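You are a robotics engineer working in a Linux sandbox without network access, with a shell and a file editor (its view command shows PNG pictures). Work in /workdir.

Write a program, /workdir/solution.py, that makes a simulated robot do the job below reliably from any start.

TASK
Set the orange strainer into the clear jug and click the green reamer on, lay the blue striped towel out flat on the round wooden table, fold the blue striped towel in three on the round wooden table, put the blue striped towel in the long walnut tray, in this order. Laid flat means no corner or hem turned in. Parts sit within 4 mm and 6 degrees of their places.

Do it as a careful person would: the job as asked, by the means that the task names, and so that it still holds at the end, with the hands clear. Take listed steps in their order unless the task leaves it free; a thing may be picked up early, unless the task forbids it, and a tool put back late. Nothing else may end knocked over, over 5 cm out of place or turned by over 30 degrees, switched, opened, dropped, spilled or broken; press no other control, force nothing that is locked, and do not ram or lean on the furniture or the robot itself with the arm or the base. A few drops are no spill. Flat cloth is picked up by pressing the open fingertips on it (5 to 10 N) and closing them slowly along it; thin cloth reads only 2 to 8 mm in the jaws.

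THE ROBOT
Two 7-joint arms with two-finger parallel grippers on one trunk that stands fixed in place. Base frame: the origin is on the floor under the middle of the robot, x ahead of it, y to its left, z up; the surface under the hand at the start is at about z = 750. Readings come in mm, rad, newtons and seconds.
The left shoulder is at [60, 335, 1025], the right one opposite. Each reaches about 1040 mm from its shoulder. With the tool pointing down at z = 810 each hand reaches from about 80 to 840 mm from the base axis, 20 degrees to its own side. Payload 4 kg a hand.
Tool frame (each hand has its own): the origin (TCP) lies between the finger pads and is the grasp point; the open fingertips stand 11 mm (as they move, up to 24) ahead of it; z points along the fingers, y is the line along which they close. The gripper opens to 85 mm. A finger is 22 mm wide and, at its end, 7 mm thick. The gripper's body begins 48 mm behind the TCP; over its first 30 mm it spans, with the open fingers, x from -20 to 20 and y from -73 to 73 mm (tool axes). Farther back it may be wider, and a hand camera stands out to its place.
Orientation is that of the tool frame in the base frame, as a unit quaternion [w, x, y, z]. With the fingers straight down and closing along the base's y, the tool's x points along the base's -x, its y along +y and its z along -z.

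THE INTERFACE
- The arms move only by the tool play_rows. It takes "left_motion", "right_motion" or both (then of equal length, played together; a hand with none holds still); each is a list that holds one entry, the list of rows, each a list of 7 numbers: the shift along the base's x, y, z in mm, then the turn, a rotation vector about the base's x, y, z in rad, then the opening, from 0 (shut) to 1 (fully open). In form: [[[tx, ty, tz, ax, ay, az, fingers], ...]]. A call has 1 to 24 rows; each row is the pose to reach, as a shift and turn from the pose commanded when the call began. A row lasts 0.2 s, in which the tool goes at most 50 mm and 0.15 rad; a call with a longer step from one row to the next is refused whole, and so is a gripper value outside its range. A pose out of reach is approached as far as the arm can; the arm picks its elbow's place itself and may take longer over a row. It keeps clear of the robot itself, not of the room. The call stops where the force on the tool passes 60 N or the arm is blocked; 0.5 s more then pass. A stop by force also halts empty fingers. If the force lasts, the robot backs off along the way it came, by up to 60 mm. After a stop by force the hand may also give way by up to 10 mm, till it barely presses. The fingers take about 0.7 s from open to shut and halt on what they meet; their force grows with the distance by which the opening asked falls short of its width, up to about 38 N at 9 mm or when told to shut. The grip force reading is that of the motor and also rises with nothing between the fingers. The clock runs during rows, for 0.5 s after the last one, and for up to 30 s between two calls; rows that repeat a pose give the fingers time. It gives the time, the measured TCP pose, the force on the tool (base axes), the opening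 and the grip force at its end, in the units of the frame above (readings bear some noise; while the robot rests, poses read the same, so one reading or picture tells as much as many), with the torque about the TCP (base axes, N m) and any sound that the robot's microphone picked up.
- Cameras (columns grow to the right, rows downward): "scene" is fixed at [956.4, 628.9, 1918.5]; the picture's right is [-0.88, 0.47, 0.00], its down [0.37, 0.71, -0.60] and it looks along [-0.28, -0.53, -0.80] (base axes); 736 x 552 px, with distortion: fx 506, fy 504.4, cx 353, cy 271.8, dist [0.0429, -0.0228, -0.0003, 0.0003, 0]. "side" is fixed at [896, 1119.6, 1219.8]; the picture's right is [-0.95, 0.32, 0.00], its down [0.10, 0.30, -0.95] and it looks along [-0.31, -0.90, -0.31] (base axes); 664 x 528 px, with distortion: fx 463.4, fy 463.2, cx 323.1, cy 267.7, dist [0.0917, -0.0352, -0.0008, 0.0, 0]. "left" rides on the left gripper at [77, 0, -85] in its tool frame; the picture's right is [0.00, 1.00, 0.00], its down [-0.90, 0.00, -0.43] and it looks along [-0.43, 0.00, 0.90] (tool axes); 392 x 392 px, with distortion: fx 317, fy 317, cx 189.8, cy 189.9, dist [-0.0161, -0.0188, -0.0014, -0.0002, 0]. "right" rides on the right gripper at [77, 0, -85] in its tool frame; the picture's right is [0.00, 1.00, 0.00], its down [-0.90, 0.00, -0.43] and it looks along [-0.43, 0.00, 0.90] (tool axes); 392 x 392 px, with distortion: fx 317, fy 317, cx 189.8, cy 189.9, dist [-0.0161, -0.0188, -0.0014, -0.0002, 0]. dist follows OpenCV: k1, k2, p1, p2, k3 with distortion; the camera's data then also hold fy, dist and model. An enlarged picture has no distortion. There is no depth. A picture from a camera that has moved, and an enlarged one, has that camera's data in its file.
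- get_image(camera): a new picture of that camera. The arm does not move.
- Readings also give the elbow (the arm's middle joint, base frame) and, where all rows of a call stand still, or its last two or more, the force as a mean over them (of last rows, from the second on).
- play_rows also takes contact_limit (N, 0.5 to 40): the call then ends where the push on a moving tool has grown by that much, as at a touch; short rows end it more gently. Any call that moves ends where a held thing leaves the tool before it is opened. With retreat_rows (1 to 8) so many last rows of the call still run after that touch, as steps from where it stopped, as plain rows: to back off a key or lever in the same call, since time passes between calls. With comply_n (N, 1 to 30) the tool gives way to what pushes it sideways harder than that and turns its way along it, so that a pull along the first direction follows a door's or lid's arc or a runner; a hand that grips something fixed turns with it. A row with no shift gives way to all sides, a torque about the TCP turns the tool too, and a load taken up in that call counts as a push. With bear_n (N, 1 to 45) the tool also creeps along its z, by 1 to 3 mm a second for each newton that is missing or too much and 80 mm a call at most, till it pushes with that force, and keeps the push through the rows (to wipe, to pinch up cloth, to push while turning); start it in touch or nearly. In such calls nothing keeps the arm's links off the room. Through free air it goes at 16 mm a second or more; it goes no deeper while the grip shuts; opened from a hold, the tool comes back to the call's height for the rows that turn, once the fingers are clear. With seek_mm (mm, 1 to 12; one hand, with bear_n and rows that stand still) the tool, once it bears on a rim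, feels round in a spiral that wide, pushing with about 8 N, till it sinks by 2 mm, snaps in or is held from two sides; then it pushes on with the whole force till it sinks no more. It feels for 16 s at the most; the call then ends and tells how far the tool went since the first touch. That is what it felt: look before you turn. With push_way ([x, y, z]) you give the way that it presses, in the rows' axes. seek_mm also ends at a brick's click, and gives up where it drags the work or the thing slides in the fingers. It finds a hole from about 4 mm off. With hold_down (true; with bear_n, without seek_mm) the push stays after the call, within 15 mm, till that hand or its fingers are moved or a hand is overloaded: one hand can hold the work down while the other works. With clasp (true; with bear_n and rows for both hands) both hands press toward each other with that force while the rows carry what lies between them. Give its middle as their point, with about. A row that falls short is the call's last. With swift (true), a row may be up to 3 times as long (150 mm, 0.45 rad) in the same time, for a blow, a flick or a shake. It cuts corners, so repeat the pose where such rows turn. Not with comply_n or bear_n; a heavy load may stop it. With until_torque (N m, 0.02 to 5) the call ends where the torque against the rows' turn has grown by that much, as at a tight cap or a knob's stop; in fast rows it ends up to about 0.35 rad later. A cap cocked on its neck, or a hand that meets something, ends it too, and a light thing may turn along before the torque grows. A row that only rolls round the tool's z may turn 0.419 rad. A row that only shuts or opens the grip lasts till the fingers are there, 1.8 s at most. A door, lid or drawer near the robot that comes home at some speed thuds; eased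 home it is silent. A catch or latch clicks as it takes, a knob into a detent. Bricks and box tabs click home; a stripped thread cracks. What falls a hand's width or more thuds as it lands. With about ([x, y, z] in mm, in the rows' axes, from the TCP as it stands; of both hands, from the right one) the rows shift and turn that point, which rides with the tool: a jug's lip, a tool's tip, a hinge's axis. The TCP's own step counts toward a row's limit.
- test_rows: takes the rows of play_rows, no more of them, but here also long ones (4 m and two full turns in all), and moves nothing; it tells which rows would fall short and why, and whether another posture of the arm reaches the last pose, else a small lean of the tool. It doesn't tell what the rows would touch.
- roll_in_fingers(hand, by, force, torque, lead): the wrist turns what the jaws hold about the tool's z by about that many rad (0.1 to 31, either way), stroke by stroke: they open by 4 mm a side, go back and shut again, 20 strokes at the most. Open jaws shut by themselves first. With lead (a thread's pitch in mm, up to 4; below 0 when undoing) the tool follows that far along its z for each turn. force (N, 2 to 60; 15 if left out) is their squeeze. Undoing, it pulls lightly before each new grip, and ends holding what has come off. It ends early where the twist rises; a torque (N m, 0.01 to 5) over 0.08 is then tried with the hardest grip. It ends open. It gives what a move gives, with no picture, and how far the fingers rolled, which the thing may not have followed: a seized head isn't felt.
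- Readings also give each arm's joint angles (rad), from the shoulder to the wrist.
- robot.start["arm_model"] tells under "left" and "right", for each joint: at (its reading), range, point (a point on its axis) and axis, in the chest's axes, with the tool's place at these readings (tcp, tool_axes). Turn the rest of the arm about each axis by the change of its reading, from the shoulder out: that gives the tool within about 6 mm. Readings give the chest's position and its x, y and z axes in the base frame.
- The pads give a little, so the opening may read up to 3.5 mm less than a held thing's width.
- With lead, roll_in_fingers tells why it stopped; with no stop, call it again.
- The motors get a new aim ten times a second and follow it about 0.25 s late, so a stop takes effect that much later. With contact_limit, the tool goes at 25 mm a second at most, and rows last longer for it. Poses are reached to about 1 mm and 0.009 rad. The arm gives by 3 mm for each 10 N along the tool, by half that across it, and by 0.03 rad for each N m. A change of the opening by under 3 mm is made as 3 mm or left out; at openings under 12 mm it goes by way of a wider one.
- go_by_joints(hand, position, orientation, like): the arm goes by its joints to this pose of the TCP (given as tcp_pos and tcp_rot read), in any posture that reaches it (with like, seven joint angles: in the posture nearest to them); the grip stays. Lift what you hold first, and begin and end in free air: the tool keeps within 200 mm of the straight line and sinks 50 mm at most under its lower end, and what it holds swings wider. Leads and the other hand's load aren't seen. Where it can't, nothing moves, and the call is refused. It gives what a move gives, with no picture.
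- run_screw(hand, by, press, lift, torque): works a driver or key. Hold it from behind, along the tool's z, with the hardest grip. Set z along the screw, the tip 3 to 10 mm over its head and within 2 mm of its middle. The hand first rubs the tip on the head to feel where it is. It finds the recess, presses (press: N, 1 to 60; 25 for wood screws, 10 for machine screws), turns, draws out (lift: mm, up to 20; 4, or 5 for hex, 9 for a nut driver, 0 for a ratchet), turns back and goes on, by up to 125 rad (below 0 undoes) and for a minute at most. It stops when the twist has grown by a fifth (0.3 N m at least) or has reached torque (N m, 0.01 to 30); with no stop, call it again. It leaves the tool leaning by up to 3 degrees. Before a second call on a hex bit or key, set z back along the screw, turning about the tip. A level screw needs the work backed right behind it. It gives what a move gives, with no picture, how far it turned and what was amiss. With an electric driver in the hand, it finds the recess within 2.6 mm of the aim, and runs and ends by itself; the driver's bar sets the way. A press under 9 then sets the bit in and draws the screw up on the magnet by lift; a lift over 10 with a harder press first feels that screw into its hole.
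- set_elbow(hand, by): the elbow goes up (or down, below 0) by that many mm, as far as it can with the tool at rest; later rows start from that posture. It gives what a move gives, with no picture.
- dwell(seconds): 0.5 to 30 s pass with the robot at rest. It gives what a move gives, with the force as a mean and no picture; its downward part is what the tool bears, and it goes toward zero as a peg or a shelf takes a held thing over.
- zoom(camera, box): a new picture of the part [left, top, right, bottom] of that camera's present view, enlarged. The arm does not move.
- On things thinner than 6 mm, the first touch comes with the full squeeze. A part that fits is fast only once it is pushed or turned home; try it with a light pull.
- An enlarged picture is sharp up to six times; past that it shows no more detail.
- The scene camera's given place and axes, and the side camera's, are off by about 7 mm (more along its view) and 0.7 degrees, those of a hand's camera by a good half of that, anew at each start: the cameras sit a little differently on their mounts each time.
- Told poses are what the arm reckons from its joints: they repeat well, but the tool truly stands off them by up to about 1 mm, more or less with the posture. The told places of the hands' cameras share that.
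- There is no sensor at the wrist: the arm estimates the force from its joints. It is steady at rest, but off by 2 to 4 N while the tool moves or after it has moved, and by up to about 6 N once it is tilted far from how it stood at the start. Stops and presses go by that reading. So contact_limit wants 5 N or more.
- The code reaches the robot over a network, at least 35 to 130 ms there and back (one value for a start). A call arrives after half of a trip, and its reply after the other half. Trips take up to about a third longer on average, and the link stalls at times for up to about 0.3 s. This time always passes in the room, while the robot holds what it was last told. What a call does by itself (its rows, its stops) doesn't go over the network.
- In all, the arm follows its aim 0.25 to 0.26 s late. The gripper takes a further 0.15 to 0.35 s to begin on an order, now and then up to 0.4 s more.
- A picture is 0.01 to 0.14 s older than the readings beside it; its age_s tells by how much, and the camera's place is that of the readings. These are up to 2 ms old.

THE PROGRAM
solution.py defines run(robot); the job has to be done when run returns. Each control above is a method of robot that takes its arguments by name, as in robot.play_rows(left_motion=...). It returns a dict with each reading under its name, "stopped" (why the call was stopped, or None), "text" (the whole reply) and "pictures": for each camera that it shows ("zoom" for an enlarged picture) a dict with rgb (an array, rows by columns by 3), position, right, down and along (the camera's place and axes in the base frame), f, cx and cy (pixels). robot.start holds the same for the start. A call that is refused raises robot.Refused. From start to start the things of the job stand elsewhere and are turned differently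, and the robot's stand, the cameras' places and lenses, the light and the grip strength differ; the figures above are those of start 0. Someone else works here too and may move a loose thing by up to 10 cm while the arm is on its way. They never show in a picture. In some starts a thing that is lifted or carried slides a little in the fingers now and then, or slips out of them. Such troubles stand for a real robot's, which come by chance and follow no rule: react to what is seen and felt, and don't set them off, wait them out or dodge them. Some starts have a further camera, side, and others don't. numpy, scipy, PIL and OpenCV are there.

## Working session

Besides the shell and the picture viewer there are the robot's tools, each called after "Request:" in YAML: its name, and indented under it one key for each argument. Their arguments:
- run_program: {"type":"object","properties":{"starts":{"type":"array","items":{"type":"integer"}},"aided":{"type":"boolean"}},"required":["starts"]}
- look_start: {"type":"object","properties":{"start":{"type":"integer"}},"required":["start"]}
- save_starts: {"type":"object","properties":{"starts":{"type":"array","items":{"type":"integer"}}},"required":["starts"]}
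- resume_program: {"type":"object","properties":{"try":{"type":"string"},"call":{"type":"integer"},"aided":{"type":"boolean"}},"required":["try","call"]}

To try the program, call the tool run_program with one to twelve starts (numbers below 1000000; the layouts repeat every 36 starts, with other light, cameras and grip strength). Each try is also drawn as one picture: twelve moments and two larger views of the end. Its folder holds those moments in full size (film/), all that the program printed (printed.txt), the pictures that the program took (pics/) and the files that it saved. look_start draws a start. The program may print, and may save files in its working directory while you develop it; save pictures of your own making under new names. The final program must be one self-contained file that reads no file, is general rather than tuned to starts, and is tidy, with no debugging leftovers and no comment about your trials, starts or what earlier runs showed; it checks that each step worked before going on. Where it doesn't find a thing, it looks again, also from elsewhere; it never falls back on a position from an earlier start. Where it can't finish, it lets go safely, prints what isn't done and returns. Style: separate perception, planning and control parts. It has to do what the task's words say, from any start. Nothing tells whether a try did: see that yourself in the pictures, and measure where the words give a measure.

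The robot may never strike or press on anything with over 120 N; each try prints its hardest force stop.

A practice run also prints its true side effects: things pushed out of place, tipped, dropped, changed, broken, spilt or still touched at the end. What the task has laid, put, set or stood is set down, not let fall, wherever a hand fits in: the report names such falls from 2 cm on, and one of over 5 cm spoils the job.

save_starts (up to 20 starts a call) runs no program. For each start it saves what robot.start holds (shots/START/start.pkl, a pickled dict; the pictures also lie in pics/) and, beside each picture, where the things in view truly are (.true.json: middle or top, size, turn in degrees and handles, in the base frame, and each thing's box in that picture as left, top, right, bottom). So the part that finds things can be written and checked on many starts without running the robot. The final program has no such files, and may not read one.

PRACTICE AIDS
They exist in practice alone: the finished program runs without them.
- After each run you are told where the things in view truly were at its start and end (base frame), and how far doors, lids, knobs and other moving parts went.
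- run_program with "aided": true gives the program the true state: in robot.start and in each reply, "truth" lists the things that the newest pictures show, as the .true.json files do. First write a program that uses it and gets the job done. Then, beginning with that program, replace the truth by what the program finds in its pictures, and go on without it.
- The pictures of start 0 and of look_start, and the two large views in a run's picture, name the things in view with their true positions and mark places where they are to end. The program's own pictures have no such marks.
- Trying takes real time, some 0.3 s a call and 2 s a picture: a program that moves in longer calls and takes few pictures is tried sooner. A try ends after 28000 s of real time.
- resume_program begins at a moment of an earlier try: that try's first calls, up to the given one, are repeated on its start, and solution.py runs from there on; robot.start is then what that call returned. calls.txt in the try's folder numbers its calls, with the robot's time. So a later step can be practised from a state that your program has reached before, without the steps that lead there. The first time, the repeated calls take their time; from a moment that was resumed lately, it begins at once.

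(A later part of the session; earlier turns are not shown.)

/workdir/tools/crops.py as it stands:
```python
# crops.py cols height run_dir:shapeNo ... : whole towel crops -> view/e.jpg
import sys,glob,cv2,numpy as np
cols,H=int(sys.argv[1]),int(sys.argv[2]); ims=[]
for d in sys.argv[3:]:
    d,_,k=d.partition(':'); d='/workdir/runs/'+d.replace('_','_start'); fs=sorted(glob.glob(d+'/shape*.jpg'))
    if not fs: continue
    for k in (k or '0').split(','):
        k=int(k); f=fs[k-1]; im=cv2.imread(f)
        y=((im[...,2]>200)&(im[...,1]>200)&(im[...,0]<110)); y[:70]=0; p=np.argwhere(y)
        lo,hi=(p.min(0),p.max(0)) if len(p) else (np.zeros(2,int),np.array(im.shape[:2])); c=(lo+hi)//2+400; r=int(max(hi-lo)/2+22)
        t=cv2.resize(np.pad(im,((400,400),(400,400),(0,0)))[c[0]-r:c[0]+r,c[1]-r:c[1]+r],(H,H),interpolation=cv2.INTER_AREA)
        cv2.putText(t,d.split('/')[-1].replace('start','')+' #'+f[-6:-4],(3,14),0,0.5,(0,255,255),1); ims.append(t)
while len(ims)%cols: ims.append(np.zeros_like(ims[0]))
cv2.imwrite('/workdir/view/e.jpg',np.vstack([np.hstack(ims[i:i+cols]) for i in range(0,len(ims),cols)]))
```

```bash
cd /workdir; python3 tools/crops.py 6 300 079_344:5,0 079_345:5,0 079_346:5,0 079_347:3,0 079_348:3,0 079_349:3,0 079_350:3,0 079_351:4,0 079_352:3,0 079_353:4,0 079_354:4,0 079_355:21,0; cp view/e.jpg view/e1.jpg; python3 tools/crops.py 4 400 079_355:4,5,6,7,8,9,10,11; grep -n -E "^(>>|##|!!|FAILED)" runs/079_start355/log.txt | sed -n 20,70p | cut -c1-220
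```

```text
85:>> pinch call 72 t141
93:>> let_go call 79 t157
99:## shape 2 A0.534 446x209 q402x199/69/71 h[174, 157] d0.216 cut 0 [([531, -332], 1, 1), ([626, -333], 1, 0), ([914, -424], -1, 1), ([964, -253], 1, 0), ([524, -177], -1, 1)] 
100:>> take_hem call 86 t167
101:>> pinch call 86 t167
110:>> spread call 94 t188
112:>> lay_inward call 95 t192
116:>> let_go call 98 t205
123:## shape 3 A0.922 437x298 q403x294/14/61 h[294, 292] d0.001 cut 0 [([381, -420], 1, 0), ([772, -419], -1, 1), ([794, -128], 1, 1), ([365, -139], -1, 0)] 
124:>> pull_straight call 106 t219
132:## shape 4 A0.962 445x297 q436x294/10/69 h[294, 289] d0.000 cut 0 [([391, -389], 1, 0), ([821, -422], -1, 1), ([841, -129], 1, 1), ([402, -111], -1, 1)] 
133:>> fold call 115 t240
134:>> pinch call 115 t240
144:>> let_go call 124 t266
151:## shape 5 A0.339 156x306 q151x295/8/80 h[307, 302] d0.028 cut 0 [([373, -399], 1, 1), ([528, -405], -1, 1), ([544, -102], 1, 1), ([394, -101], -1, 1)] 
152:>> stow call 132 t282
154:>> pinch call 134 t286
167:>> let_go call 146 t319
177:## shape 6 A0.344 160x319 q157x287/31/73 h[300, 293] d0.054 cut 0 [([590, -642], -1, 0), ([881, -614], 1, 1), ([858, -476], -1, 1), ([567, -489], 1, 1), ([569, -537], 1, 0), ([562, -566], 1, 0)] 
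179:>> stow call 159 t342
181:>> pinch call 161 t344
195:>> let_go call 174 t375
205:## shape 7 A0.240 144x306 q111x286/24/69 h[287, 266] d0.288 cut 0 [([587, -530], -1, 0), ([600, -565], -1, 0), ([879, -619], 1, 1), ([844, -471], -1, 1), ([583, -461], 1, 1)] 
206:>> pinch call 185 t397
214:>> draw_out call 192 t410
222:FAILED the towel is not in view
223:>> put_down_what_is_held call 201 t437
226:>> let_go call 203 t442
233:## shape 8 A0.264 347x161 q0x0/inf/38 h[] d0.642 cut 66 [([677, -371], 1, 0), ([718, -420], -1, 0), ([950, -435], -1, 0), ([934, -355], 1, 0), ([659, -237], -1, 0)] 
236:## shape 9 A0.254 328x160 q0x0/inf/39 h[] d0.611 cut 0 [([677, -371], -1, 0), ([939, -410], -1, 0), ([951, -363], 1, 0), ([676, -221], -1, 0), ([658, -239], -1, 0)] 
237:>> pinch call 215 t461
245:>> draw_out call 222 t479
253:## shape 10 A0.142 161x166 q103x131/25/53 h[] d0.866 cut 168 [([596, -300], 1, 0), ([751, -231], 1, 0), ([688, -180], -1, 0), ([585, -205], 1, 0), ([574, -249], -1, 0)] 
255:>> draw_out call 232 t512
263:## shape 11 A0.170 181x194 q158x156/48/64 h[114] d0.932 cut 174 [([578, -246], 1, 0), ([584, -302], 1, 1), ([665, -150], -1, 0), ([559, -194], 1, 0)] 
265:>> draw_out call 242 t541
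273:## shape 12 A0.179 215x164 q182x134/59/0 h[127] d0.701 cut 166 [([538, -218], 1, 0), ([578, -300], 1, 0), ([641, -142], -1, 0)] 
274:>> pinch call 251 t565
283:>> lay_doubled call 259 t587
285:>> spread call 260 t591
288:>> let_go call 262 t597
292:>> find_other_end call 265 t601
295:## shape 13 A0.240 262x198 q0x0/inf/0 h[] d0.928 cut 577 [([649, -149], -1, 0)] 
296:!! find_other_end: StepFailed('the other end of the short hem was not found')
297:FAILED the other end of the short hem was not found
298:>> put_down_what_is_held call 269 t607
301:>> let_go call 271 t611
307:## shape 14 A0.463 403x241 q0x0/inf/0 h[] d0.960 cut 162 [([621, -378], 1, 1), ([652, -150], -1, 1)] 
310:## shape 15 A0.499 463x243 q0x0/inf/60 h[237] d0.952 cut 0 [([400, -506], -1, 0), ([621, -378], 1, 1), ([651, -149], -1, 1), ([439, -45], 1, 0)] 
311:>> pinch call 282 t628
319:>> draw_out call 289 t646
```

View /workdir/view/e1.jpg

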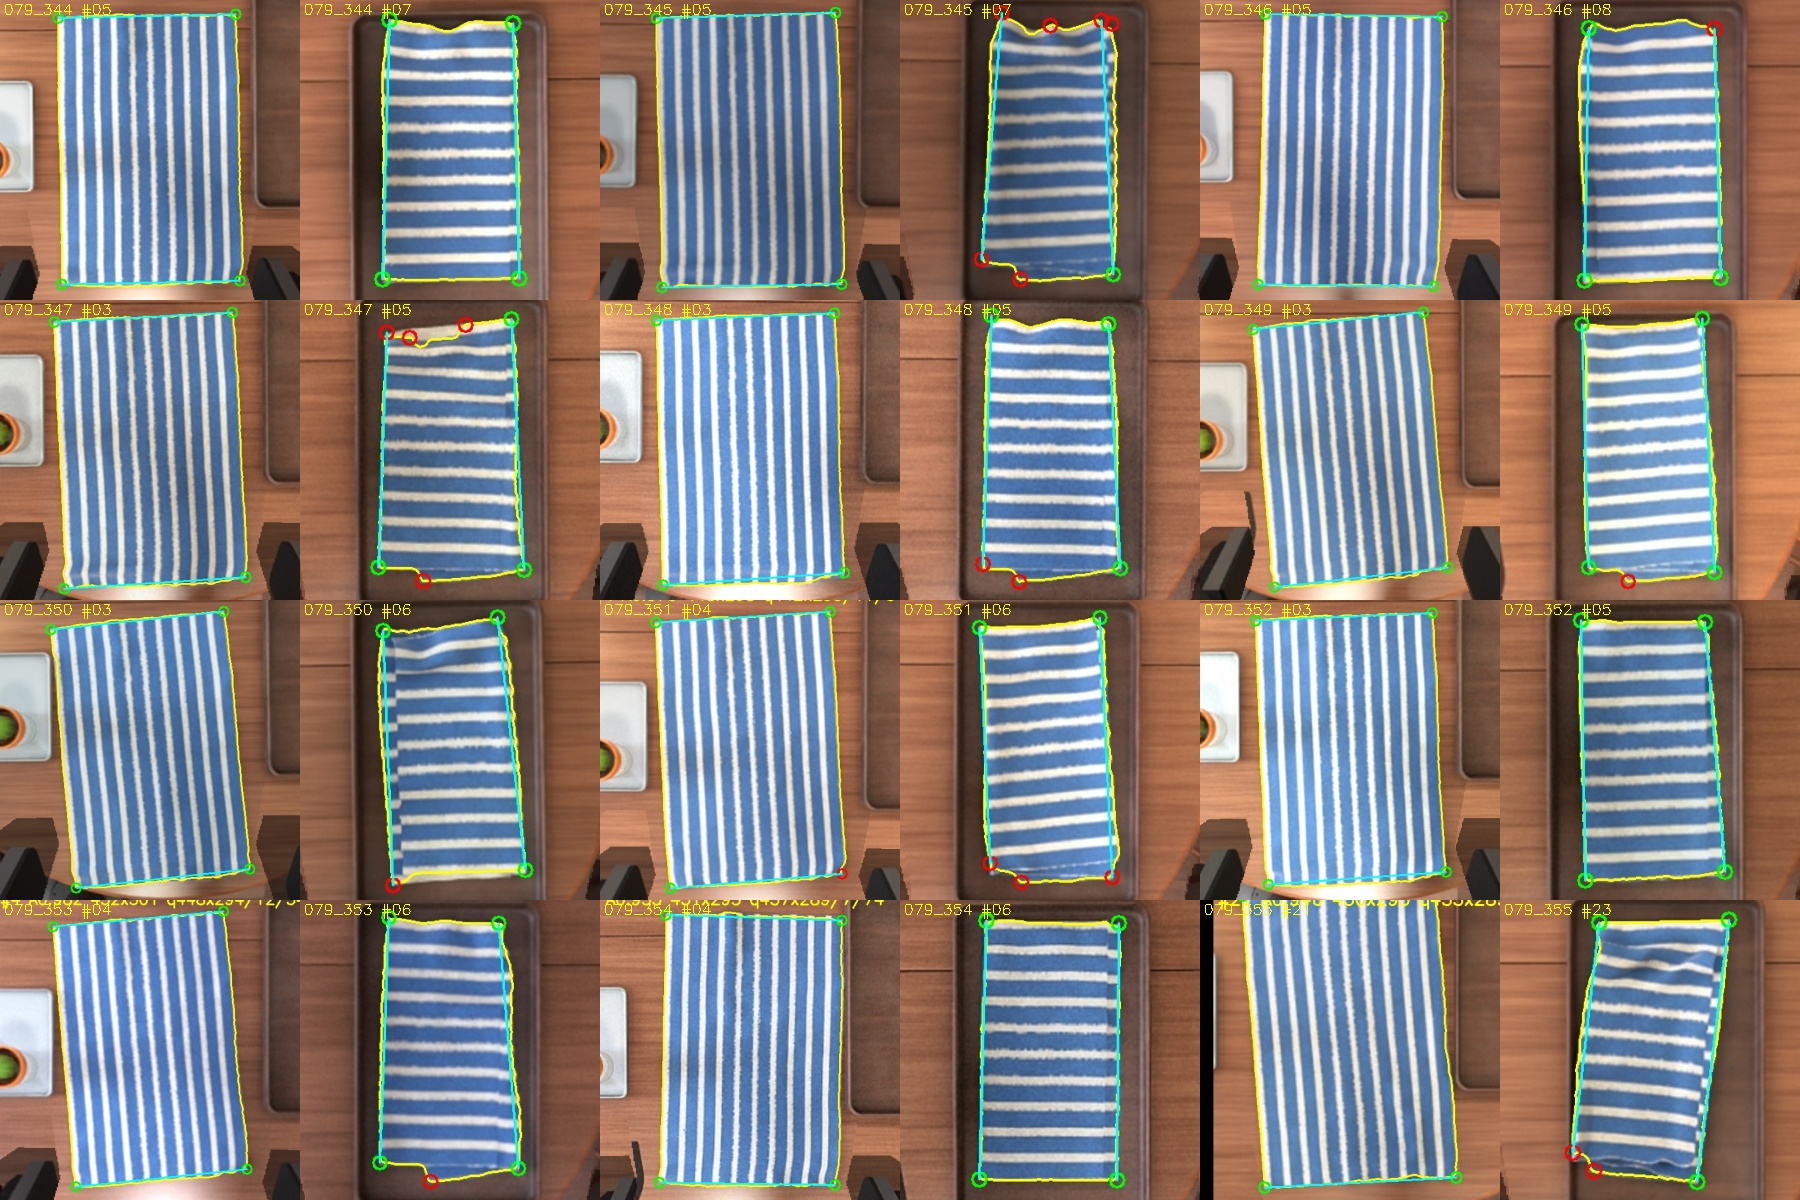

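View /workdir/view/e.jpg

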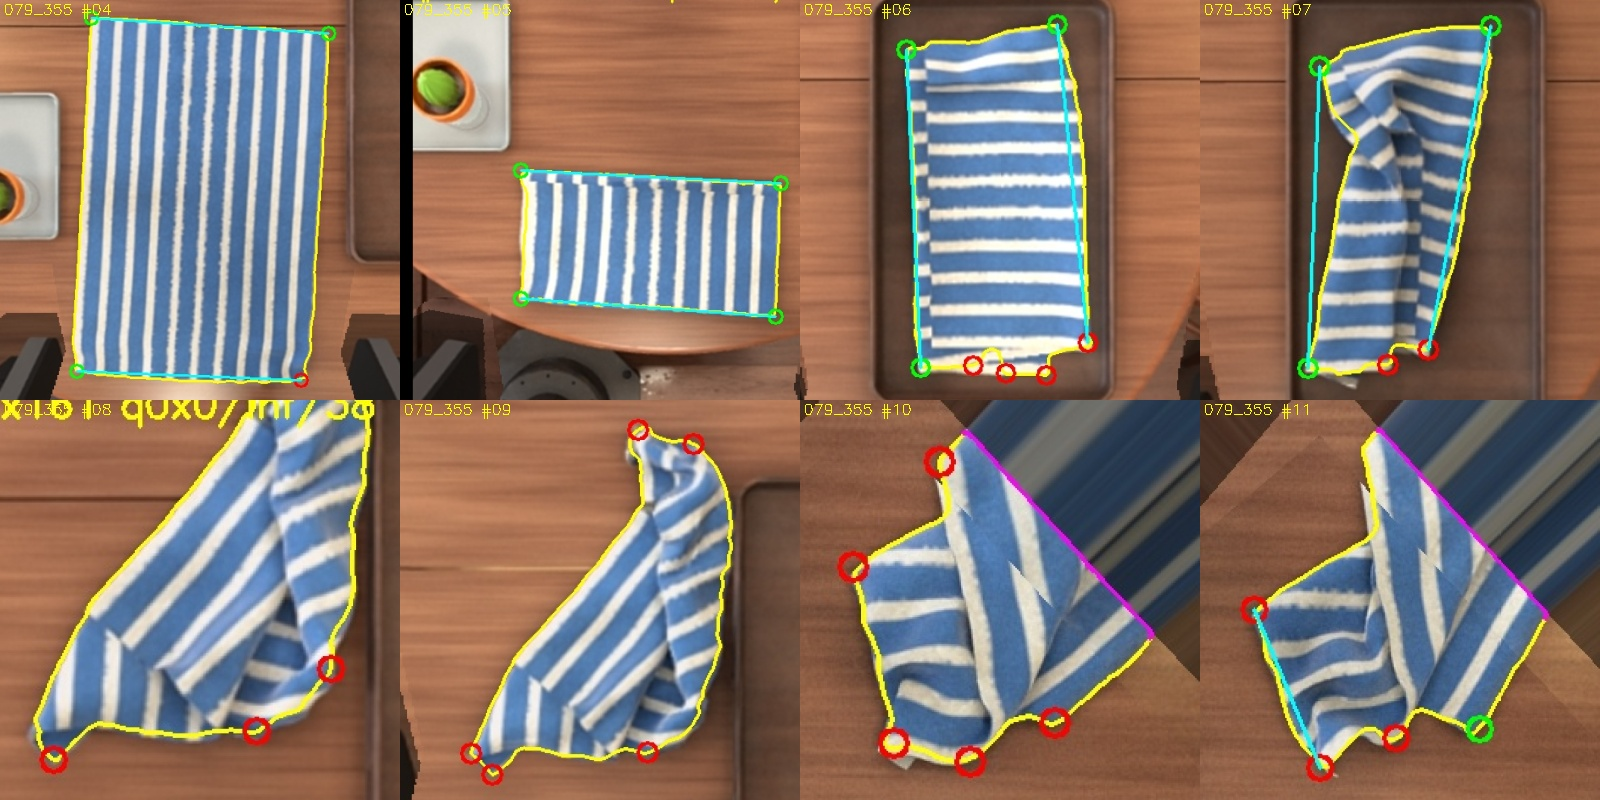

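```bash
cd /workdir; cat src/20_camera.py src/21_things.py
```

```text
# ======================================================================================
# Perception
# ======================================================================================

@dataclass
class View:
    """A picture of a hand camera with that camera's place and lens."""
    rgb: np.ndarray
    position: np.ndarray
    axes: np.ndarray
    focal: np.ndarray
    middle: np.ndarray
    distortion: np.ndarray
    opening: float

    @staticmethod
    def from_picture(picture, opening):
        axes = np.array([picture["right"], picture["down"], picture["along"]], float)
        return View(np.asarray(picture["rgb"]), np.array(picture["position"], float), axes,
                    vec(picture["f"], picture.get("fy", picture["f"])), vec(picture["cx"], picture["cy"]),
                    np.array(picture.get("dist", np.zeros(5)), float), opening)

    def remounted(self, error):
        """The same view with the camera shifted (mm) and turned (degrees) in its own axes."""
        turn = Rotation.from_rotvec(np.radians(error[3:])).as_matrix()
        return replace(self, position=self.position + error[:3] @ self.axes, axes=turn.T @ self.axes)

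    def to_pixels(self, local):
        depth = np.maximum(local[..., 2], 1.0)
        x, y = np.clip(local[..., 0] / depth, -1.2, 1.2), np.clip(local[..., 1] / depth, -1.2, 1.2)
        k1, k2, p1, p2, k3 = self.distortion
        r2 = x * x + y * y
        gain = 1 + r2 * (k1 + r2 * (k2 + r2 * k3))
        bent = np.stack([x * gain + 2 * p1 * x * y + p2 * (r2 + 2 * x * x),
                         y * gain + p1 * (r2 + 2 * y * y) + 2 * p2 * x * y], axis=-1)
        return bent * self.focal + self.middle

    def project(self, points):
        return self.to_pixels((points - self.position) @ self.axes.T)

    def shows(self, points):
        columns, rows = self.project(points).T
        return map_coordinates(self.free_pixels(), [rows, columns], order=0).all()

    def free_pixels(self):
        """Mask of the pixels that the hand's own fingers leave free."""
        free = np.full(self.rgb.shape[:2], 255, np.uint8)
        right = vec(0, 1, 0)
        axes = np.array([right, np.cross(CAMERA_AXIS, right), CAMERA_AXIS])
        half, tip = self.opening / 2, fingertip_reach(self.opening)
        sections = ((tip + 3, 14, -3, 10), (tip - 38, 14, -3, 16), (-48, 22, -3, 34))
        for side in (-1, 1):
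            points = np.array([(x, side * (half + y), z) for z, width, inner, outer in sections
                               for x in (-width, width) for y in (inner, outer)])
            pixels = self.to_pixels((points - CAMERA_PLACE) @ axes.T)
            cv2.fillConvexPoly(free, cv2.convexHull(pixels.astype(np.int32)), 0)
        return free


def fingertip_reach(opening):
    """How far the fingertips stand ahead of the TCP at an opening."""
    return np.interp(opening, [0, 20, 40, 60, 75, 85], [24.3, 23.8, 22.0, 18.6, 14.7, 11.0])


@dataclass
class Grid:
    """A square raster on a level plane; its rows run along x and its columns along y."""
    centre: np.ndarray
    half: float
    cell: float
    z: float

    def place(self, index):
        return np.asarray(index, float) * self.cell + self.centre[:2] - self.half

    def index(self, place):
        return (np.asarray(place)[..., :2] - self.centre[:2] + self.half) / self.cell

    def places(self):
        count = int(2 * self.half / self.cell) + 1
        return self.place(np.moveaxis(np.indices((count, count)), 0, -1))

    def sample(self, raster, places):
        return map_coordinates(raster, np.moveaxis(self.index(places), -1, 0), order=1, mode="nearest")

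    def draw(self, view):
        """The view as seen from straight above, and the mask of the cells that it shows."""
        places = self.places()
        pixels = view.project(np.dstack([places, np.full(places.shape[:2], self.z)])).astype(np.float32)
        image = cv2.remap(view.rgb, pixels, None, cv2.INTER_CUBIC, borderMode=cv2.BORDER_REPLICATE)
        shown = cv2.remap(view.free_pixels(), pixels, None, cv2.INTER_LINEAR) == 255
        return image.astype(np.float32), shown


def blur(raster, sigma):
    return cv2.GaussianBlur(raster.astype(np.float32), (0, 0), sigma)


def distance_to(mask):
    return cv2.distanceTransform((~mask).astype(np.uint8), cv2.DIST_L2, 5)


def largest_patch(mask):
    count, labels, stats, _ = cv2.connectedComponentsWithStats(mask.astype(np.uint8))
    return labels == 1 + np.argmax(stats[1:, cv2.CC_STAT_AREA]) if count > 1 else mask


def gradient(channel):
    """Complex gradient of a raster: the real part along x, the imaginary part along y."""
    along_x, along_y = np.gradient(channel, axis=(0, 1))
    return along_x + 1j * along_y


# ---------------------------------------------------------------- the rigid things

def log_colours(image):
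    return np.moveaxis(np.log(image.clip(0) + 20), -1, 0)


def redness(image):
    red, _, blue = np.moveaxis(image.clip(0), -1, 0)
    return (red - blue) / (red + blue + 20)


def green_share(image, cell):
    """For each cell, from 0 to 1, whether it is lime green or the yellowish highlight beside such green."""
    red, green, blue = np.moveaxis(blur(image.clip(0), 0.5 / cell), -1, 0)
    lime = np.clip((green - blue) / (green + 20) / 0.1 - 1.4, 0, 1) * (green > 0.93 * red)
    return lime * (distance_to((lime == 1) & (green > 1.08 * red)) * cell < 15)


def edge_field(channels, shown, sigma, faint):
    """Edges as complex numbers: their angle is twice the normal's, their size is a half at the slope `faint`."""
    field = np.mean([gradient(blur(channel, sigma)) ** 2 for channel in channels], axis=0)
    slope = np.sqrt(np.abs(field)) + 1e-9
    return field / (slope * (slope + faint)) * (distance_to(~shown) > 2 * sigma)


def match_outline(field, cell, points, normals):
    """For each cell, how well an outline round it lies on edges (1 at best)."""
    reach = int(np.abs(points).max() / cell) + 2
    cells, template = reach - points / cell, np.zeros((2 * reach + 1,) * 2, complex)
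    weights = np.exp(-2j * np.radians(normals)) / len(points)
    for corner in ((0, 0), (0, 1), (1, 0), (1, 1)):
        nearby = np.floor(cells).astype(int) + corner
        np.add.at(template, tuple(nearby.T), weights * np.prod(1 - np.abs(cells - nearby), axis=1))
    return fftconvolve(field, template, mode="same").real


def peak(grid, scores):
    """Place and value of the highest score."""
    index = np.unravel_index(np.argmax(scores), scores.shape)
    around = np.array(index) + np.mgrid[-1:1.01:0.1, -1:1.01:0.1].reshape(2, -1).T
    return grid.place(around[np.argmax(map_coordinates(scores, around.T, mode="nearest"))]), scores[index]


def circle(radius):
    normals = np.arange(0, 360, min(2.0, 60 / radius))
    return radius * direction(normals), normals


def rectangle_sides(size, angle):
    points, normals = [], []
    for quarter in range(4):
        normal, depth, width = angle + 90 * quarter, size[quarter % 2] / 2, size[1 - quarter % 2] / 2
        along = np.arange(15 - width, width - 15, 1.5)[:, None]
        points.append(depth * direction(normal) + along * direction(normal + 90))
        normals.append(np.full(len(along), normal))
    return np.vstack(points), np.concatenate(normals)


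def merged_edges(grid, views):
    """The mean edge field of several views."""
    drawn = [grid.draw(view) for view in views]
    total = sum(edge_field(log_colours(image), shown, 1.0, 0.015 * grid.cell) for image, shown in drawn)
    return total / np.maximum(sum(shown for _, shown in drawn), 1)


def find_table(views, around):
    """The middle of the round table, of whose edge the views must show a good part."""
    grid = Grid(around, 1000.0, 4.0, TABLE_Z)
    place, score = peak(grid, match_outline(merged_edges(grid, views), grid.cell, *circle(TABLE_RADIUS)))
    if score < 0.15:
        raise StepFailed("the table is not in view")
    return place


def find_tray(views, around, reach, size, height, wall):
    """A tray of known size within `reach` of a place."""
    grid = Grid(around, reach + size[0] / 2, 3.0, TABLE_Z + height)
    field, rim = merged_edges(grid, views), np.array(size) - wall
    period = 90 if size[0] == size[1] else 180

    def best_of(angles):
        found = [(*peak(grid, match_outline(field, grid.cell, *rectangle_sides(rim, a))), a) for a in angles]
        return max(found, key=lambda one: one[1])

    rough = best_of(np.arange(0, period, 4.0))[2]
    place, score, angle = best_of(rough + np.arange(-3, 3.1, 0.75))
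    if score < 0.25:
        raise StepFailed("a tray is not in view")
    return Block(place, size, wrap(angle, period), grid.z, wall=wall)


@dataclass(frozen=True)
class Part:
    """An upright round part of the press: its radius at heights over its foot, the last at its top."""
    name: str
    profile: tuple
    match: object
    least_score: float

    @property
    def radius(self):
        return max(radius for radius, _ in self.profile)

    @property
    def height(self):
        return self.profile[-1][1]

    def surface_points(self, foot):
        return foot + np.array([[(*radius * direction(angle), height) for angle in range(0, 360, 6)]
                                for radius, height in self.profile]).reshape(-1, 3)

    def find(self, view, around, reach):
        """Where the part stands, if its foot is at the height of `around`, and how well it matches there."""
        for cell, half in ((1.0, reach), (0.5, 6.0)):
            grid = Grid(around, half + 40, cell, around[2])
            place, score = peak(grid, self.match(view, grid))
            around = at_height(place, around[2])
        return around, score if view.shows(self.surface_points(around)) else 0.0


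def match_jug(view, grid):
    """Scores for the clear jug's foot in each cell, from the two edges of its rim and that of its bottom."""
    scores = 0
    for height, radii in ((60.0, (30.0, 27.5)), (3.0, (27.5,))):
        image, shown = replace(grid, z=grid.z + height).draw(view)
        coloured = (blur(redness(image), 1 / grid.cell) > 0.5) | (green_share(image, grid.cell) > 0.5)
        clear = shown & (distance_to(coloured) * grid.cell > 2)
        field = edge_field([log_colours(image).mean(axis=0)], clear, 0.7 / grid.cell, 0.012 * grid.cell)
        scores = scores + sum(match_outline(field, grid.cell, *circle(radius)) for radius in radii) / 3
    return scores


def match_strainer(view, grid):
    """Scores for the strainer's foot, from the rings where orange ends or begins: rim, grey sieve and hub."""
    scores = 0
    for radius, height, outward_rise, weight in STRAINER_RINGS:
        image, shown = replace(grid, z=grid.z + height).draw(view)
        slope = gradient(blur(redness(image), 0.7 / grid.cell)) * shown
        points, normals = circle(radius)
        field = slope / (np.abs(slope) + 0.05 * grid.cell)
        scores = scores + weight * outward_rise * match_outline(field, grid.cell, points, normals / 2)
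    return scores


def match_reamer(view, grid):
    """Scores for the reamer's foot: green all over its silhouette, and none round it."""
    level, eye = replace(grid, z=grid.z + REAMER_WAIST), view.position
    image, shown = level.draw(view)
    rays = REAMER.surface_points(grid.centre) - eye
    points = (eye + rays * (level.z - eye[2]) / rays[:, 2:] - grid.centre)[:, :2] / grid.cell
    reach = int(np.abs(points).max() + 8 / grid.cell)
    body = np.zeros((2 * reach + 1,) * 2, np.uint8)
    cv2.fillConvexPoly(body, cv2.convexHull(np.round(16 * (reach - points[:, ::-1])).astype(np.int32)), 1, shift=4)
    inner, away = blur(body, 1.0 / grid.cell), distance_to(body > 0) * grid.cell
    ring = (away > 1.5) & (away < 6)
    return fftconvolve(green_share(image, grid.cell) * shown, inner / inner.sum() - ring / ring.sum(), mode="same")


JUG = Part("jug", ((30.0, 0.0), (30.0, 60.0)), match_jug, 0.33)
STRAINER = Part("strainer", ((27.0, 0.0), (31.5, 11.0), (31.5, 26.0)), match_strainer, 0.35)
REAMER = Part("reamer", ((15.5, 0.0), (16.8, 12.0), (16.0, 24.0), (12.5, 34.0), (7.0, 41.0), (2.0, 44.0)),
              match_reamer, 0.7)
STRAINER_RINGS = ((31.5, 26.0, -1, 0.4), (22.5, 12.0, 1, 0.4), (9.0, 12.0, -1, 0.2))
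REAMER_WAIST = 15.0
SEEN_AT = {JUG: 45.0, STRAINER: 19.0, REAMER: REAMER_WAIST}  # mean height over its foot of what shows a part
SINK = {STRAINER: 10.0, REAMER: 14.0}  # how far a part's foot goes below the top of what it sits on


def fit_mount(views, sightings):
    """The camera's error of mounting (see View.remounted) that makes all sightings of each thing agree.

    `sightings` holds for each thing the points at which views show it, by the number of the view.
    Each view may also be off by a small shift of its own, as the arm is. Returns the error and the worst misfit.
    """
    def misfits(unknown):
        error, shifts = unknown[:6], unknown[6:].reshape(-1, 2)
        rows = [error / vec(3, 3, 7, 0.35, 0.35, 0.35) * 0.25, shifts.ravel() / 0.7 * 0.25]
        for seen in sightings:
            places = []
            for number, point in seen.items():
                view, moved = views[number], views[number].remounted(error)
                ray = view.axes @ (point - view.position) @ moved.axes
                places.append((moved.position + ray * (point[2] - moved.position[2]) / ray[2])[:2] + shifts[number])
            rows.append((places - np.mean(places, axis=0)).ravel())
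        return np.concatenate(rows)

    fit = least_squares(misfits, np.zeros(6 + 2 * len(views)))
    return fit.x[:6], np.abs(fit.fun[len(fit.x):]).max()
```

```bash
cd /workdir; cat src/30_planning.py src/40_control.py
```

```text
# ======================================================================================
# Planning
# ======================================================================================
# A pose is [x, y, z, yaw, lean x, lean y, opening]: the place of the shut fingertips, the heading
# of the camera's side of the upright hand, and the way and angle by which the fingers lean.

PLACE, HEIGHT, YAW, LEAN, OPENING = slice(0, 3), 2, 3, slice(4, 6), 6
UPPER_ARM, FOREARM = 421.0, 314.4
LONGEST_REACH, SHORTEST_REACH, MOST_WRIST_BEND, MOST_WRIST_ROLL = 722.0, 280.0, 108.0, 135.0
OUT_OF_BOUNDS = 1000.0
LEANS = np.array([(x, y) for x in range(-40, 85, 5) for y in range(-80, 85, 5) if np.hypot(x, y) <= 80], float)


def make_pose(place, yaw, lean=(0.0, 0.0), opening=FULL_OPENING):
    return np.array([*place, yaw, *lean, opening], float)


def altered(pose, shift=(0.0, 0.0, 0.0), **fields):
    """A copy of a pose, shifted and with the named fields (place, height, yaw, opening) set."""
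    pose = pose.copy()
    for name, value in fields.items():
        pose[dict(place=PLACE, height=HEIGHT, yaw=YAW, opening=OPENING)[name]] = value
    pose[:len(shift)] += shift
    return pose


def tool_axes(poses):
    """Rotation matrices of poses; their columns are the tool's x, y and z."""
    yaw, zero = poses[..., YAW], np.zeros(poses.shape[:-1])
    lean = Rotation.from_rotvec(np.radians(np.stack([poses[..., 5], -poses[..., 4], zero], axis=-1)))
    turn = Rotation.from_rotvec(np.radians(np.stack([zero, zero, yaw], axis=-1)))
    return (lean * turn).as_matrix() * vec(1, -1, -1)


def tool_centre(poses):
    return poses[..., PLACE] - FINGERTIP * tool_axes(poses)[..., 2]


def pose_from_reading(position, quaternion, opening, near_yaw):
    axes = Rotation.from_quat(np.roll(quaternion, -1)).as_matrix()
    lean = unit(axes[:2, 2]) * np.degrees(np.arccos(np.clip(-axes[2, 2], -1, 1)))
    pose = make_pose(position + FINGERTIP * axes[:, 2], 0.0, lean, opening)
    side = tool_axes(pose).T @ axes[:, 0]
    return altered(pose, yaw=near_yaw + wrap(-angle_of(side) - near_yaw))


def lowest_fingertip(pose):
    """Height of the lowest point of the fingertips."""
    x, y, z = tool_axes(pose)[2]
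    opening = pose[OPENING]
    return pose[HEIGHT] + (fingertip_reach(opening) - FINGERTIP) * z - 11 * abs(x) - (opening / 2 + 5) * abs(y)


def fingertips_at(pose, z):
    """The pose raised or lowered so that its lowest fingertip is at a height."""
    return altered(pose, (0, 0, z - lowest_fingertip(pose)))


def hand_spheres(opening):
    """Spheres (x, y, z, radius, in the tool frame) that fill the hand and wrist, fingertips first."""
    half, tip = opening / 2, fingertip_reach(opening)
    fingers = [(x, side * (half + y), z, radius)
               for y, z, width, radius in ((4, tip - 6, 6, 6), (5, tip - 19, 5, 7), (7, tip - 34, 4, 10),
                                           (15, tip - 50, 5, 14))
               for x in (-width, width) for side in (-1, 1)]
    palm = [(0, y * (36 + 0.2 * opening), z, 21) for y in (-1, -0.5, 0, 0.5, 1) for z in (-58, -80)]
    wrist = [(0, 0, -115, 41)] + [(0, 0, z, 47) for z in range(-150, -320, -32)]
    camera = [(80, y, -95, 24) for y in (-12, 12)] + [(50, 0, -115, 22)]
    return np.array(fingers + palm + wrist + camera, float)


def arm_joints(shoulder, poses):
    """Places of the raised elbow and of the wrist for poses."""
    wrist = poses[:, PLACE] - (FINGERTIP + WRIST) * tool_axes(poses)[..., 2] - shoulder
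    span = norm(wrist)[:, None]
    outward = wrist / span
    upward = UP - outward * outward[:, 2:]
    upward /= np.maximum(norm(upward), 1e-6)[:, None]
    run = (span ** 2 + UPPER_ARM ** 2 - FOREARM ** 2) / (2 * span)
    return shoulder + outward * run + upward * np.sqrt(np.maximum(UPPER_ARM ** 2 - run ** 2, 0)), shoulder + wrist


def penalty(margin, wanted):
    return (np.maximum(wanted - margin, 0) / wanted) ** 2 * 4 + OUT_OF_BOUNDS * (margin < 0)


class Planner:
    """Chooses hand poses and paths that the arms can reach and that keep clear of the things."""

    def __init__(self, shoulders):
        self.shoulders = shoulders
        self.obstacles = {}

    def surface(self, place):
        """Height of the table, or of the tray's floor, at a place."""
        return TABLE_Z + sum(block.wall for block in self.obstacles.values() if block.gap_in_plan(place) < 0)

    def bearing(self, hand, place):
        return float(angle_of(place[:2] - self.shoulders[hand][:2]))

    def reach_margin(self, hand, poses):
        elbow, wrist = arm_joints(self.shoulders[hand], poses)
        forearm, arm = (wrist - elbow) / FOREARM, wrist - self.shoulders[hand]
        bend = np.degrees(np.arccos(np.clip(np.sum(forearm * tool_axes(poses)[..., 2], axis=1), -1, 1)))
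        roll = np.abs(poses[:, YAW] - angle_of(arm))
        return np.min([LONGEST_REACH - norm(arm), norm(arm) - SHORTEST_REACH, 4 * (MOST_WRIST_BEND - bend),
                       4 * (MOST_WRIST_ROLL - roll), arm[:, 0] - 60, norm(arm[:, :2]) - 120], axis=0)

    def wrist_drop(self, hand, poses):
        """How far the hand is bent the way that the elbow bends; if it were straight, the wrist might flip over."""
        elbow, wrist = arm_joints(self.shoulders[hand], poses)
        hinge = np.cross(elbow - self.shoulders[hand], wrist - elbow)
        inward = np.cross(hinge, wrist - elbow)
        sine = np.sum(inward * tool_axes(poses)[..., 2], axis=1) / np.maximum(norm(inward), 1e-6)
        return np.degrees(np.arcsin(np.clip(sine, -1, 1)))

    def reaches(self, hand, place):
        poses, _ = self.leaning(make_pose(place, self.bearing(hand, place), opening=0), 0.0)
        return self.reach_margin(hand, poses).max() > 15

    def clearances(self, poses):
        """For the table and for each thing, the gaps between it and the hand in poses of one opening."""
        spheres = hand_spheres(poses[0, OPENING])
        centres = tool_centre(poses)[:, None] + np.einsum("nij,mj->nmi", tool_axes(poses), spheres[:, :3])
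        gaps = [centres[:, 12:, 2] - TABLE_Z - spheres[12:, 3]]
        gaps += [block.gap(centres) - spheres[:, 3] for block in self.obstacles.values()]
        return np.array([gap.min(axis=1) for gap in gaps])

    def arm_spheres(self, hand, poses):
        """Centres, for each pose, and radii of spheres that roughly fill a whole arm."""
        elbow, wrist = arm_joints(self.shoulders[hand], poses)
        hand_parts = np.array([(0, 0, 0, 30), (0, -35, -65, 38), (0, 35, -65, 38), (75, 0, -95, 32), (0, 0, -130, 46),
                               (0, 0, -190, 48), (0, 0, -250, 48)], float)
        centres = [tool_centre(poses)[:, None] + np.einsum("nij,mj->nmi", tool_axes(poses), hand_parts[:, :3])]
        for start, end in ((wrist, elbow), (elbow, self.shoulders[hand])):
            centres.append(start[:, None] + np.linspace(0, 0.8, 5)[:, None] * (end - start)[:, None])
        return np.concatenate(centres, axis=1), np.concatenate([hand_parts[:, 3], np.full(10, 55.0)])

    def arm_gap(self, hand, poses, other_pose):
        centres, radii = self.arm_spheres(hand, poses)
        others = self.arm_spheres(OTHER[hand], other_pose[None])[0][0]
        apart = cdist(centres.reshape(-1, 3), others).reshape(len(poses), len(radii), len(radii))
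        return (apart - radii - radii[:, None]).min(axis=(1, 2))

    def costs(self, hand, poses, other_pose=None):
        """Cost of poses of one opening: small if they are upright, well in reach and well clear."""
        costs = ((norm(poses[:, LEAN]) / 45) ** 2 + penalty(self.reach_margin(hand, poses), 15)
                 + penalty(self.clearances(poses), 20).sum(axis=0)
                 + (np.maximum(20 - self.wrist_drop(hand, poses), 0) / 8) ** 2)
        return costs if other_pose is None else costs + penalty(self.arm_gap(hand, poses, other_pose) - 10, 50)

    def best(self, hand, choices, other_pose=None):
        """The cheapest of the choices (poses and their own costs), and its cost."""
        poses, own_costs = choices
        costs = self.costs(hand, poses, other_pose) + own_costs
        if costs.min() >= OUT_OF_BOUNDS:
            raise NoWay(f"the {hand} hand finds no way to {np.round(poses[0, PLACE])}")
        return poses[np.argmin(costs)], costs.min()

    def best_pair(self, choices):
        """Poses for both hands that keep clear of each other."""
        pairs = []
        for first in HANDS:
            pose, cost = self.best(first, choices[first])
            with suppress(StepFailed):
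                second, more = self.best(OTHER[first], choices[OTHER[first]], pose)
                pairs.append((cost + more, {first: pose, OTHER[first]: second}))
        if not pairs:
            raise NoWay("the arms would be in each other's way")
        return min(pairs, key=lambda pair: pair[0])[1]

    def level_poses(self, hand, place, opening, most_tilt):
        """Poses at a place with both fingertips at one height: every heading, tilted forward or back."""
        bearing = self.bearing(hand, place)
        return np.array([make_pose(place, yaw, direction(yaw) * tilt, opening)
                         for yaw in bearing + np.arange(-130, 131, 5)
                         for tilt in np.arange(-30, most_tilt + 1, 2)])

    def presses(self, hand, place, opening, heading_cost=np.zeros_like):
        """Choices of pose with the open fingertips on the table at a place, and with no rim between them."""
        poses = self.level_poses(hand, at_height(place, self.surface(place) + CLOTH_THICKNESS), opening, 58)
        closing = sum(penalty(self.clearances(poses * vec(1, 1, 1, 1, 1, 1, share))[1:].min(axis=0) - 3, 5)
                      for share in (0.0, 0.33, 0.67))
        poses[:, PLACE] += (FINGERTIP - fingertip_reach(opening)) * tool_axes(poses)[..., 2]
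        poses[:, HEIGHT] += 11 * np.sin(np.radians(norm(poses[:, LEAN])))
        return poses, closing + heading_cost(poses[:, YAW]) + ((poses[:, YAW] - self.bearing(hand, place)) / 200) ** 2

    def strokes(self, hand, place, stroke, opening, heading_cost):
        """Choices of pose that press on the table at a place and stay in reach and clear all along a stroke."""
        poses, costs = self.presses(hand, place, opening, heading_cost)
        for share in (0.0, 0.5, 1.0):
            moved = poses + np.append(share * stroke, np.zeros(5))
            costs = costs + penalty(self.clearances(moved)[1:].min(axis=0) - 6, 6)
        return poses, costs + self.costs(hand, moved)

    def leaning(self, pose, lean):
        """Choices of lean for a pose, best near the given one."""
        poses = np.tile(pose, (len(LEANS), 1))
        poses[:, LEAN] = LEANS
        return poses, (norm(LEANS - lean) / 10) ** 2

    def looks(self, target, distance, heading, slant, opening):
        """Choices of pose whose camera looks at a target, best with that heading and slant from the vertical.

        A hand that is not open may hold something, and looks past it with the upper half of its picture.
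        """
        camera_tilt = np.degrees(np.arcsin(-CAMERA_AXIS[0])) - 14 * (opening < FULL_OPENING)
        sight = vec(-np.sin(np.radians(camera_tilt)), 0, np.cos(np.radians(camera_tilt)))
        turns, slants = (grid.ravel() for grid in np.meshgrid(np.arange(-60, 61, 10), np.arange(-20, 46, 2)))
        poses = np.array([make_pose(target, heading + turn, direction(heading + turn) * (camera_tilt + tilt), opening)
                          for turn, tilt in zip(turns, slants)])
        poses[:, PLACE] -= tool_axes(poses) @ (distance * sight + CAMERA_PLACE - FINGERTIP * UP)
        return poses, (turns / 12) ** 2 + ((slants - slant) / 4) ** 2

    def lean_along(self, hand, path, keep_end, other_path):
        """The path with its leans chosen anew; the first pose keeps its own, and so may the last."""
        change = np.sum((LEANS[:, None] - LEANS[None]) ** 2, axis=-1) / 60
        total, origins = np.sum((LEANS - path[0, LEAN]) ** 2, axis=-1) * 10, []
        for pose, other_pose in zip(path[1:], other_path[1:]):
            poses, _ = self.leaning(pose, 0.0)
            ways = total[None] + change
            origins.append(ways.argmin(axis=1))
            total = ways.min(axis=1) + self.costs(hand, poses, other_pose)
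        if keep_end:
            total = total + np.sum((LEANS - path[-1, LEAN]) ** 2, axis=-1) * 10
        chosen = [int(total.argmin())]
        for origin in origins[::-1]:
            chosen.append(origin[chosen[-1]])
        leaned = path.copy()
        leaned[1:, LEAN] = gaussian_filter1d(LEANS[chosen[::-1]], 0.7, axis=0, mode="nearest")[1:]
        if keep_end:
            leaned[-1] = path[-1]
        return leaned

    def paths(self, starts, waypoints, step, keep_end):
        """Paths of equal length for the hands, straight from waypoint to waypoint."""
        straight = subdivide({hand: np.array([starts[hand], *way]) for hand, way in waypoints.items()}, step, 6.0)
        paths = {}
        for hand in sorted(straight):
            other = OTHER[hand]
            other_path = paths.get(other, [None if other in straight else starts[other]] * len(straight[hand]))
            paths[hand] = self.lean_along(hand, straight[hand], keep_end, other_path)
        return paths


def subdivide(paths, step, turn):
    """Paths of equal length, with poses put between so that no step is over `step` mm and `turn` degrees."""
    counts = 1
    for path in paths.values():
        change = np.diff(path, axis=0)
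        angle = np.hypot(np.abs(change[:, YAW]) + 0.3 * norm(change[:, LEAN]), norm(change[:, LEAN]))
        counts = np.maximum(counts, np.ceil(np.maximum(norm(change[:, PLACE]) / step, angle / turn) - 1e-6))
    marks = np.concatenate([[0], np.cumsum(counts)])
    return {hand: np.stack([np.interp(np.arange(marks[-1] + 1), marks, column) for column in path.T], axis=-1)
            for hand, path in paths.items()}


def near_axis(angle, tolerance):
    """Cost of headings by how far they are from an axis, either way along it."""
    def cost(yaw):
        miss = np.abs(wrap(yaw - angle, 180))
        return (miss / tolerance) ** 2 + OUT_OF_BOUNDS * (miss > 40)

    return cost


@dataclass
class Lane:
    """The free strip of table for the flat towel, from the middle of its near hem outward."""
    origin: np.ndarray
    angle: float

    @property
    def axis(self):
        return direction(self.angle)

    def at(self, along, left=0.0, height=0.0):
        return at_height(self.origin + along * self.axis + left * left_of(self.axis), TABLE_Z + height)

    def local(self, place):
        return vec(self.axis, left_of(self.axis)) @ (place[:2] - self.origin)


def choose_lane(table_centre, obstacles):
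    """The lane that is nearest to the robot and clear of the table's edge and of all things."""
    along, left = np.meshgrid(np.linspace(0, TOWEL_LENGTH, 16), np.linspace(-0.5, 0.5, 11) * TOWEL_WIDTH)
    best, best_cost = None, np.inf
    for angle in np.arange(-20, 21, 2):
        axis = direction(angle)
        towel = along.reshape(-1, 1) * axis + left.reshape(-1, 1) * left_of(axis)
        origins = table_centre + np.mgrid[-470:-330:5, -200:201:5].reshape(2, -1).T
        places = origins[:, None] + towel
        edge = TABLE_RADIUS - norm(places - table_centre).max(axis=1)
        cost = origins[:, 0] / 20 + (angle / 8) ** 2 + penalty(edge - 25, 20)
        for block in obstacles:
            cost += penalty(block.gap_in_plan(places).min(axis=1), 40)
        if cost.min() < best_cost:
            best, best_cost = Lane(origins[cost.argmin()], float(angle)), cost.min()
    return best


# ======================================================================================
# Control
# ======================================================================================

FAST, CARRY, SLOW = 45.0, 32.0, 12.0  # mm in a row
ROW_TURN, ROWS_IN_CALL = 8.0, 24
GIVE = 0.7  # mm by which the commanded pose must pass a surface for each newton
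CLOTH_READING = 0.5
USUAL_POSTURE = [0.0, 0.5, 0.0, 1.6, 0.0, 1.0, 0.0]


class Arms:
    """Moves the hands, keeps their commanded poses and reads their senses."""

    def __init__(self, robot):
        self.robot, self.reading = robot, robot.start
        self.mount_error = {hand: np.zeros(6) for hand in HANDS}
        self.heard_click = False
        self.shoulders, self.pose = {}, {}
        chest, chest_axes = np.array(robot.start["chest position"]), np.array(robot.start["chest axes"])
        for hand in HANDS:
            model = robot.start["arm_model"][hand]
            self.shoulders[hand] = chest + np.array(model["point"][1]) @ chest_axes
            bearing = angle_of(np.array(self.reading[hand + "_tcp_pos"]) - self.shoulders[hand])
            roll = np.degrees(self.reading[hand + "_joint angles"][6]) * np.sign(model["axis"][6][2])
            self.pose[hand] = self.measured(hand, min(self.width(hand), FULL_OPENING), bearing + roll)

    def measured(self, hand, opening, near_yaw):
        return pose_from_reading(np.array(self.reading[hand + "_tcp_pos"]), self.reading[hand + "_tcp_rot"],
                                 opening, near_yaw)

    def width(self, hand):
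        return self.reading[hand + "_gripper_width"]

    def force(self, hand):
        return np.array(self.reading[hand + "_contact_force"])

    def _ask(self, control, **arguments):
        try:
            return getattr(self.robot, control)(**arguments)
        except self.robot.Refused as refusal:
            raise StepFailed(f"{control} was refused: {refusal}") from refusal

    def view(self, hand):
        picture = self._ask("get_image", camera=hand)["pictures"][hand]
        return View.from_picture(picture, self.width(hand)).remounted(self.mount_error[hand])

    def _rows(self, hand, poses):
        start = self.pose[hand]
        turns = Rotation.from_matrix(tool_axes(poses) @ tool_axes(start).T).as_rotvec()
        fingers = np.clip(poses[:, OPENING:] / FULL_OPENING, 0, 1)
        return [np.hstack([tool_centre(poses) - tool_centre(start), turns, fingers]).tolist()]

    def _play(self, paths, options):
        motions = {hand + "_motion": self._rows(hand, poses) for hand, poses in paths.items()}
        self.reading = self._ask("play_rows", **motions, **options)
        for sound in re.findall(r"\b(snap|pop)\b", self.reading["text"].partition("heard")[2]):
            self.heard_click = sound == "snap"
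        return self.reading["stopped"] or ""

    def _call(self, paths, options):
        """Plays up to one call's rows; tells whether they ended at a touch."""
        stopped = self._play(paths, options)
        fell_short, miss = "out of reach" in self.reading["text"], 0.0
        for hand, poses in paths.items():
            goal = poses[-1]
            actual = self.measured(hand, goal[OPENING], goal[YAW])
            miss = max(miss, norm(actual[:OPENING] - goal[:OPENING]))
            self.pose[hand] = actual if stopped or fell_short else goal.copy()
        if "left the tool" in stopped:
            raise Slipped("what was held has slipped")
        if stopped and "contact_limit" in options:
            return True
        if stopped or miss > (6 if fell_short else 20):
            raise StepFailed(stopped or "an arm fell short of its path")
        return False

    def follow(self, paths, step=FAST, rest=0, **options):
        """Follows paths that begin at the present poses; tells whether a touch ended them."""
        paths = {hand: np.vstack([path[1:]] + [path[-1:]] * rest)
                 for hand, path in subdivide(paths, step, ROW_TURN).items()}
        count = len(next(iter(paths.values())))
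        for rows in np.array_split(np.arange(count), -(-count // ROWS_IN_CALL)):
            if self._call({hand: path[rows] for hand, path in paths.items()}, options):
                return True
        return False

    def move(self, goals, step=FAST, **options):
        """Goes straight to a pose, or through a list of poses, with each of the given hands."""
        return self.follow({hand: np.vstack([self.pose[hand], goal]) for hand, goal in goals.items()},
                           step, **options)

    def shift(self, hands, shift, step=FAST, **options):
        return self.move({hand: altered(self.pose[hand], shift) for hand in hands}, step, **options)

    def set_opening(self, hands, opening):
        self.move({hand: altered(self.pose[hand], opening=opening) for hand in hands})

    def adopt_reading(self, hand):
        """Takes the measured pose of a hand in free air for its commanded one."""
        self.pose[hand] = self.measured(hand, self.pose[hand][OPENING], self.pose[hand][YAW])

    def press_down(self, goals, newtons):
        """Lowers the hands to goals on a surface and trims their heights till each presses that hard."""
        free = {hand: self.force(hand)[2] for hand in goals}
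        self.move({hand: altered(goal, (0, 0, -GIVE * newtons)) for hand, goal in goals.items()},
                  step=4, contact_limit=newtons + 4)
        for _ in range(3):
            missing = {hand: newtons - (self.force(hand)[2] - free[hand]) for hand in goals}
            trims = {hand: altered(self.pose[hand], (0, 0, -0.8 * GIVE * lack))
                     for hand, lack in missing.items() if not -5 < lack < 2.5}
            if not trims:
                return
            self.move(trims)

    def lower_to_touch(self, hand, goal, newtons):
        """Lowers a hand toward a goal till it sinks no more; returns the height that it got to."""
        height = np.inf
        while self.move({hand: goal}, step=2, contact_limit=newtons) and self.pose[hand][HEIGHT] < height - 1:
            height = self.pose[hand][HEIGHT]
        return self.measured(hand, 0, 0)[HEIGHT]

    def bear(self, hand, newtons, **seeking):
        """Pushes straight down that hard and eases off again; returns the height that the hand got to."""
        stopped = self._play({hand: np.tile(self.pose[hand], (12, 1))},
                             dict(bear_n=newtons, push_way=[0, 0, -1], **seeking))
        self.adopt_reading(hand)
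        if "left the tool" in stopped:
            raise Slipped("what was held has slipped")
        reached = self.pose[hand]
        if not stopped:
            self.pose[hand] = altered(reached, (0, 0, -GIVE * self.force(hand)[2]))
            self.move({hand: reached}, SLOW)
        return reached[HEIGHT]

    def raise_elbow(self, hand):
        """Brings an elbow that has drifted aside back over its arm, where the planner counts on it.

        An upper arm that would come to stand upright is left alone, for there the shoulder may swing right round.
        """
        planned = arm_joints(self.shoulders[hand], self.pose[hand][None])[0][0]
        ahead = (planned - self.shoulders[hand])[:2] @ unit(self.pose[hand][:2] - self.shoulders[hand][:2])
        sag = planned[2] - self.reading[hand + "_elbow"][2]
        if sag > 30 and ahead > 0.3 * UPPER_ARM:
            self.reading = self._ask("set_elbow", hand=hand, by=float(sag))

    def is_twisted(self, hand):
        """Whether the shoulder or the wrist has swung round to a posture in which the arm meets its joints' ends."""
        joints = np.degrees(self.reading[hand + "_joint angles"])
        return abs(joints[0]) > 110 or abs(joints[4]) > 90

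    def go_in_usual_posture(self, hand, pose):
        turn = np.roll(Rotation.from_matrix(tool_axes(pose)).as_quat(), 1)
        self.reading = self._ask("go_by_joints", hand=hand, position=tool_centre(pose).tolist(),
                                 orientation=turn.tolist(), like=USUAL_POSTURE)
        self.pose[hand] = self.measured(hand, self.pose[hand][OPENING], pose[YAW])

    def holds(self, hand):
        return self.pose[hand][OPENING] == 0 and self.width(hand) > CLOTH_READING
```

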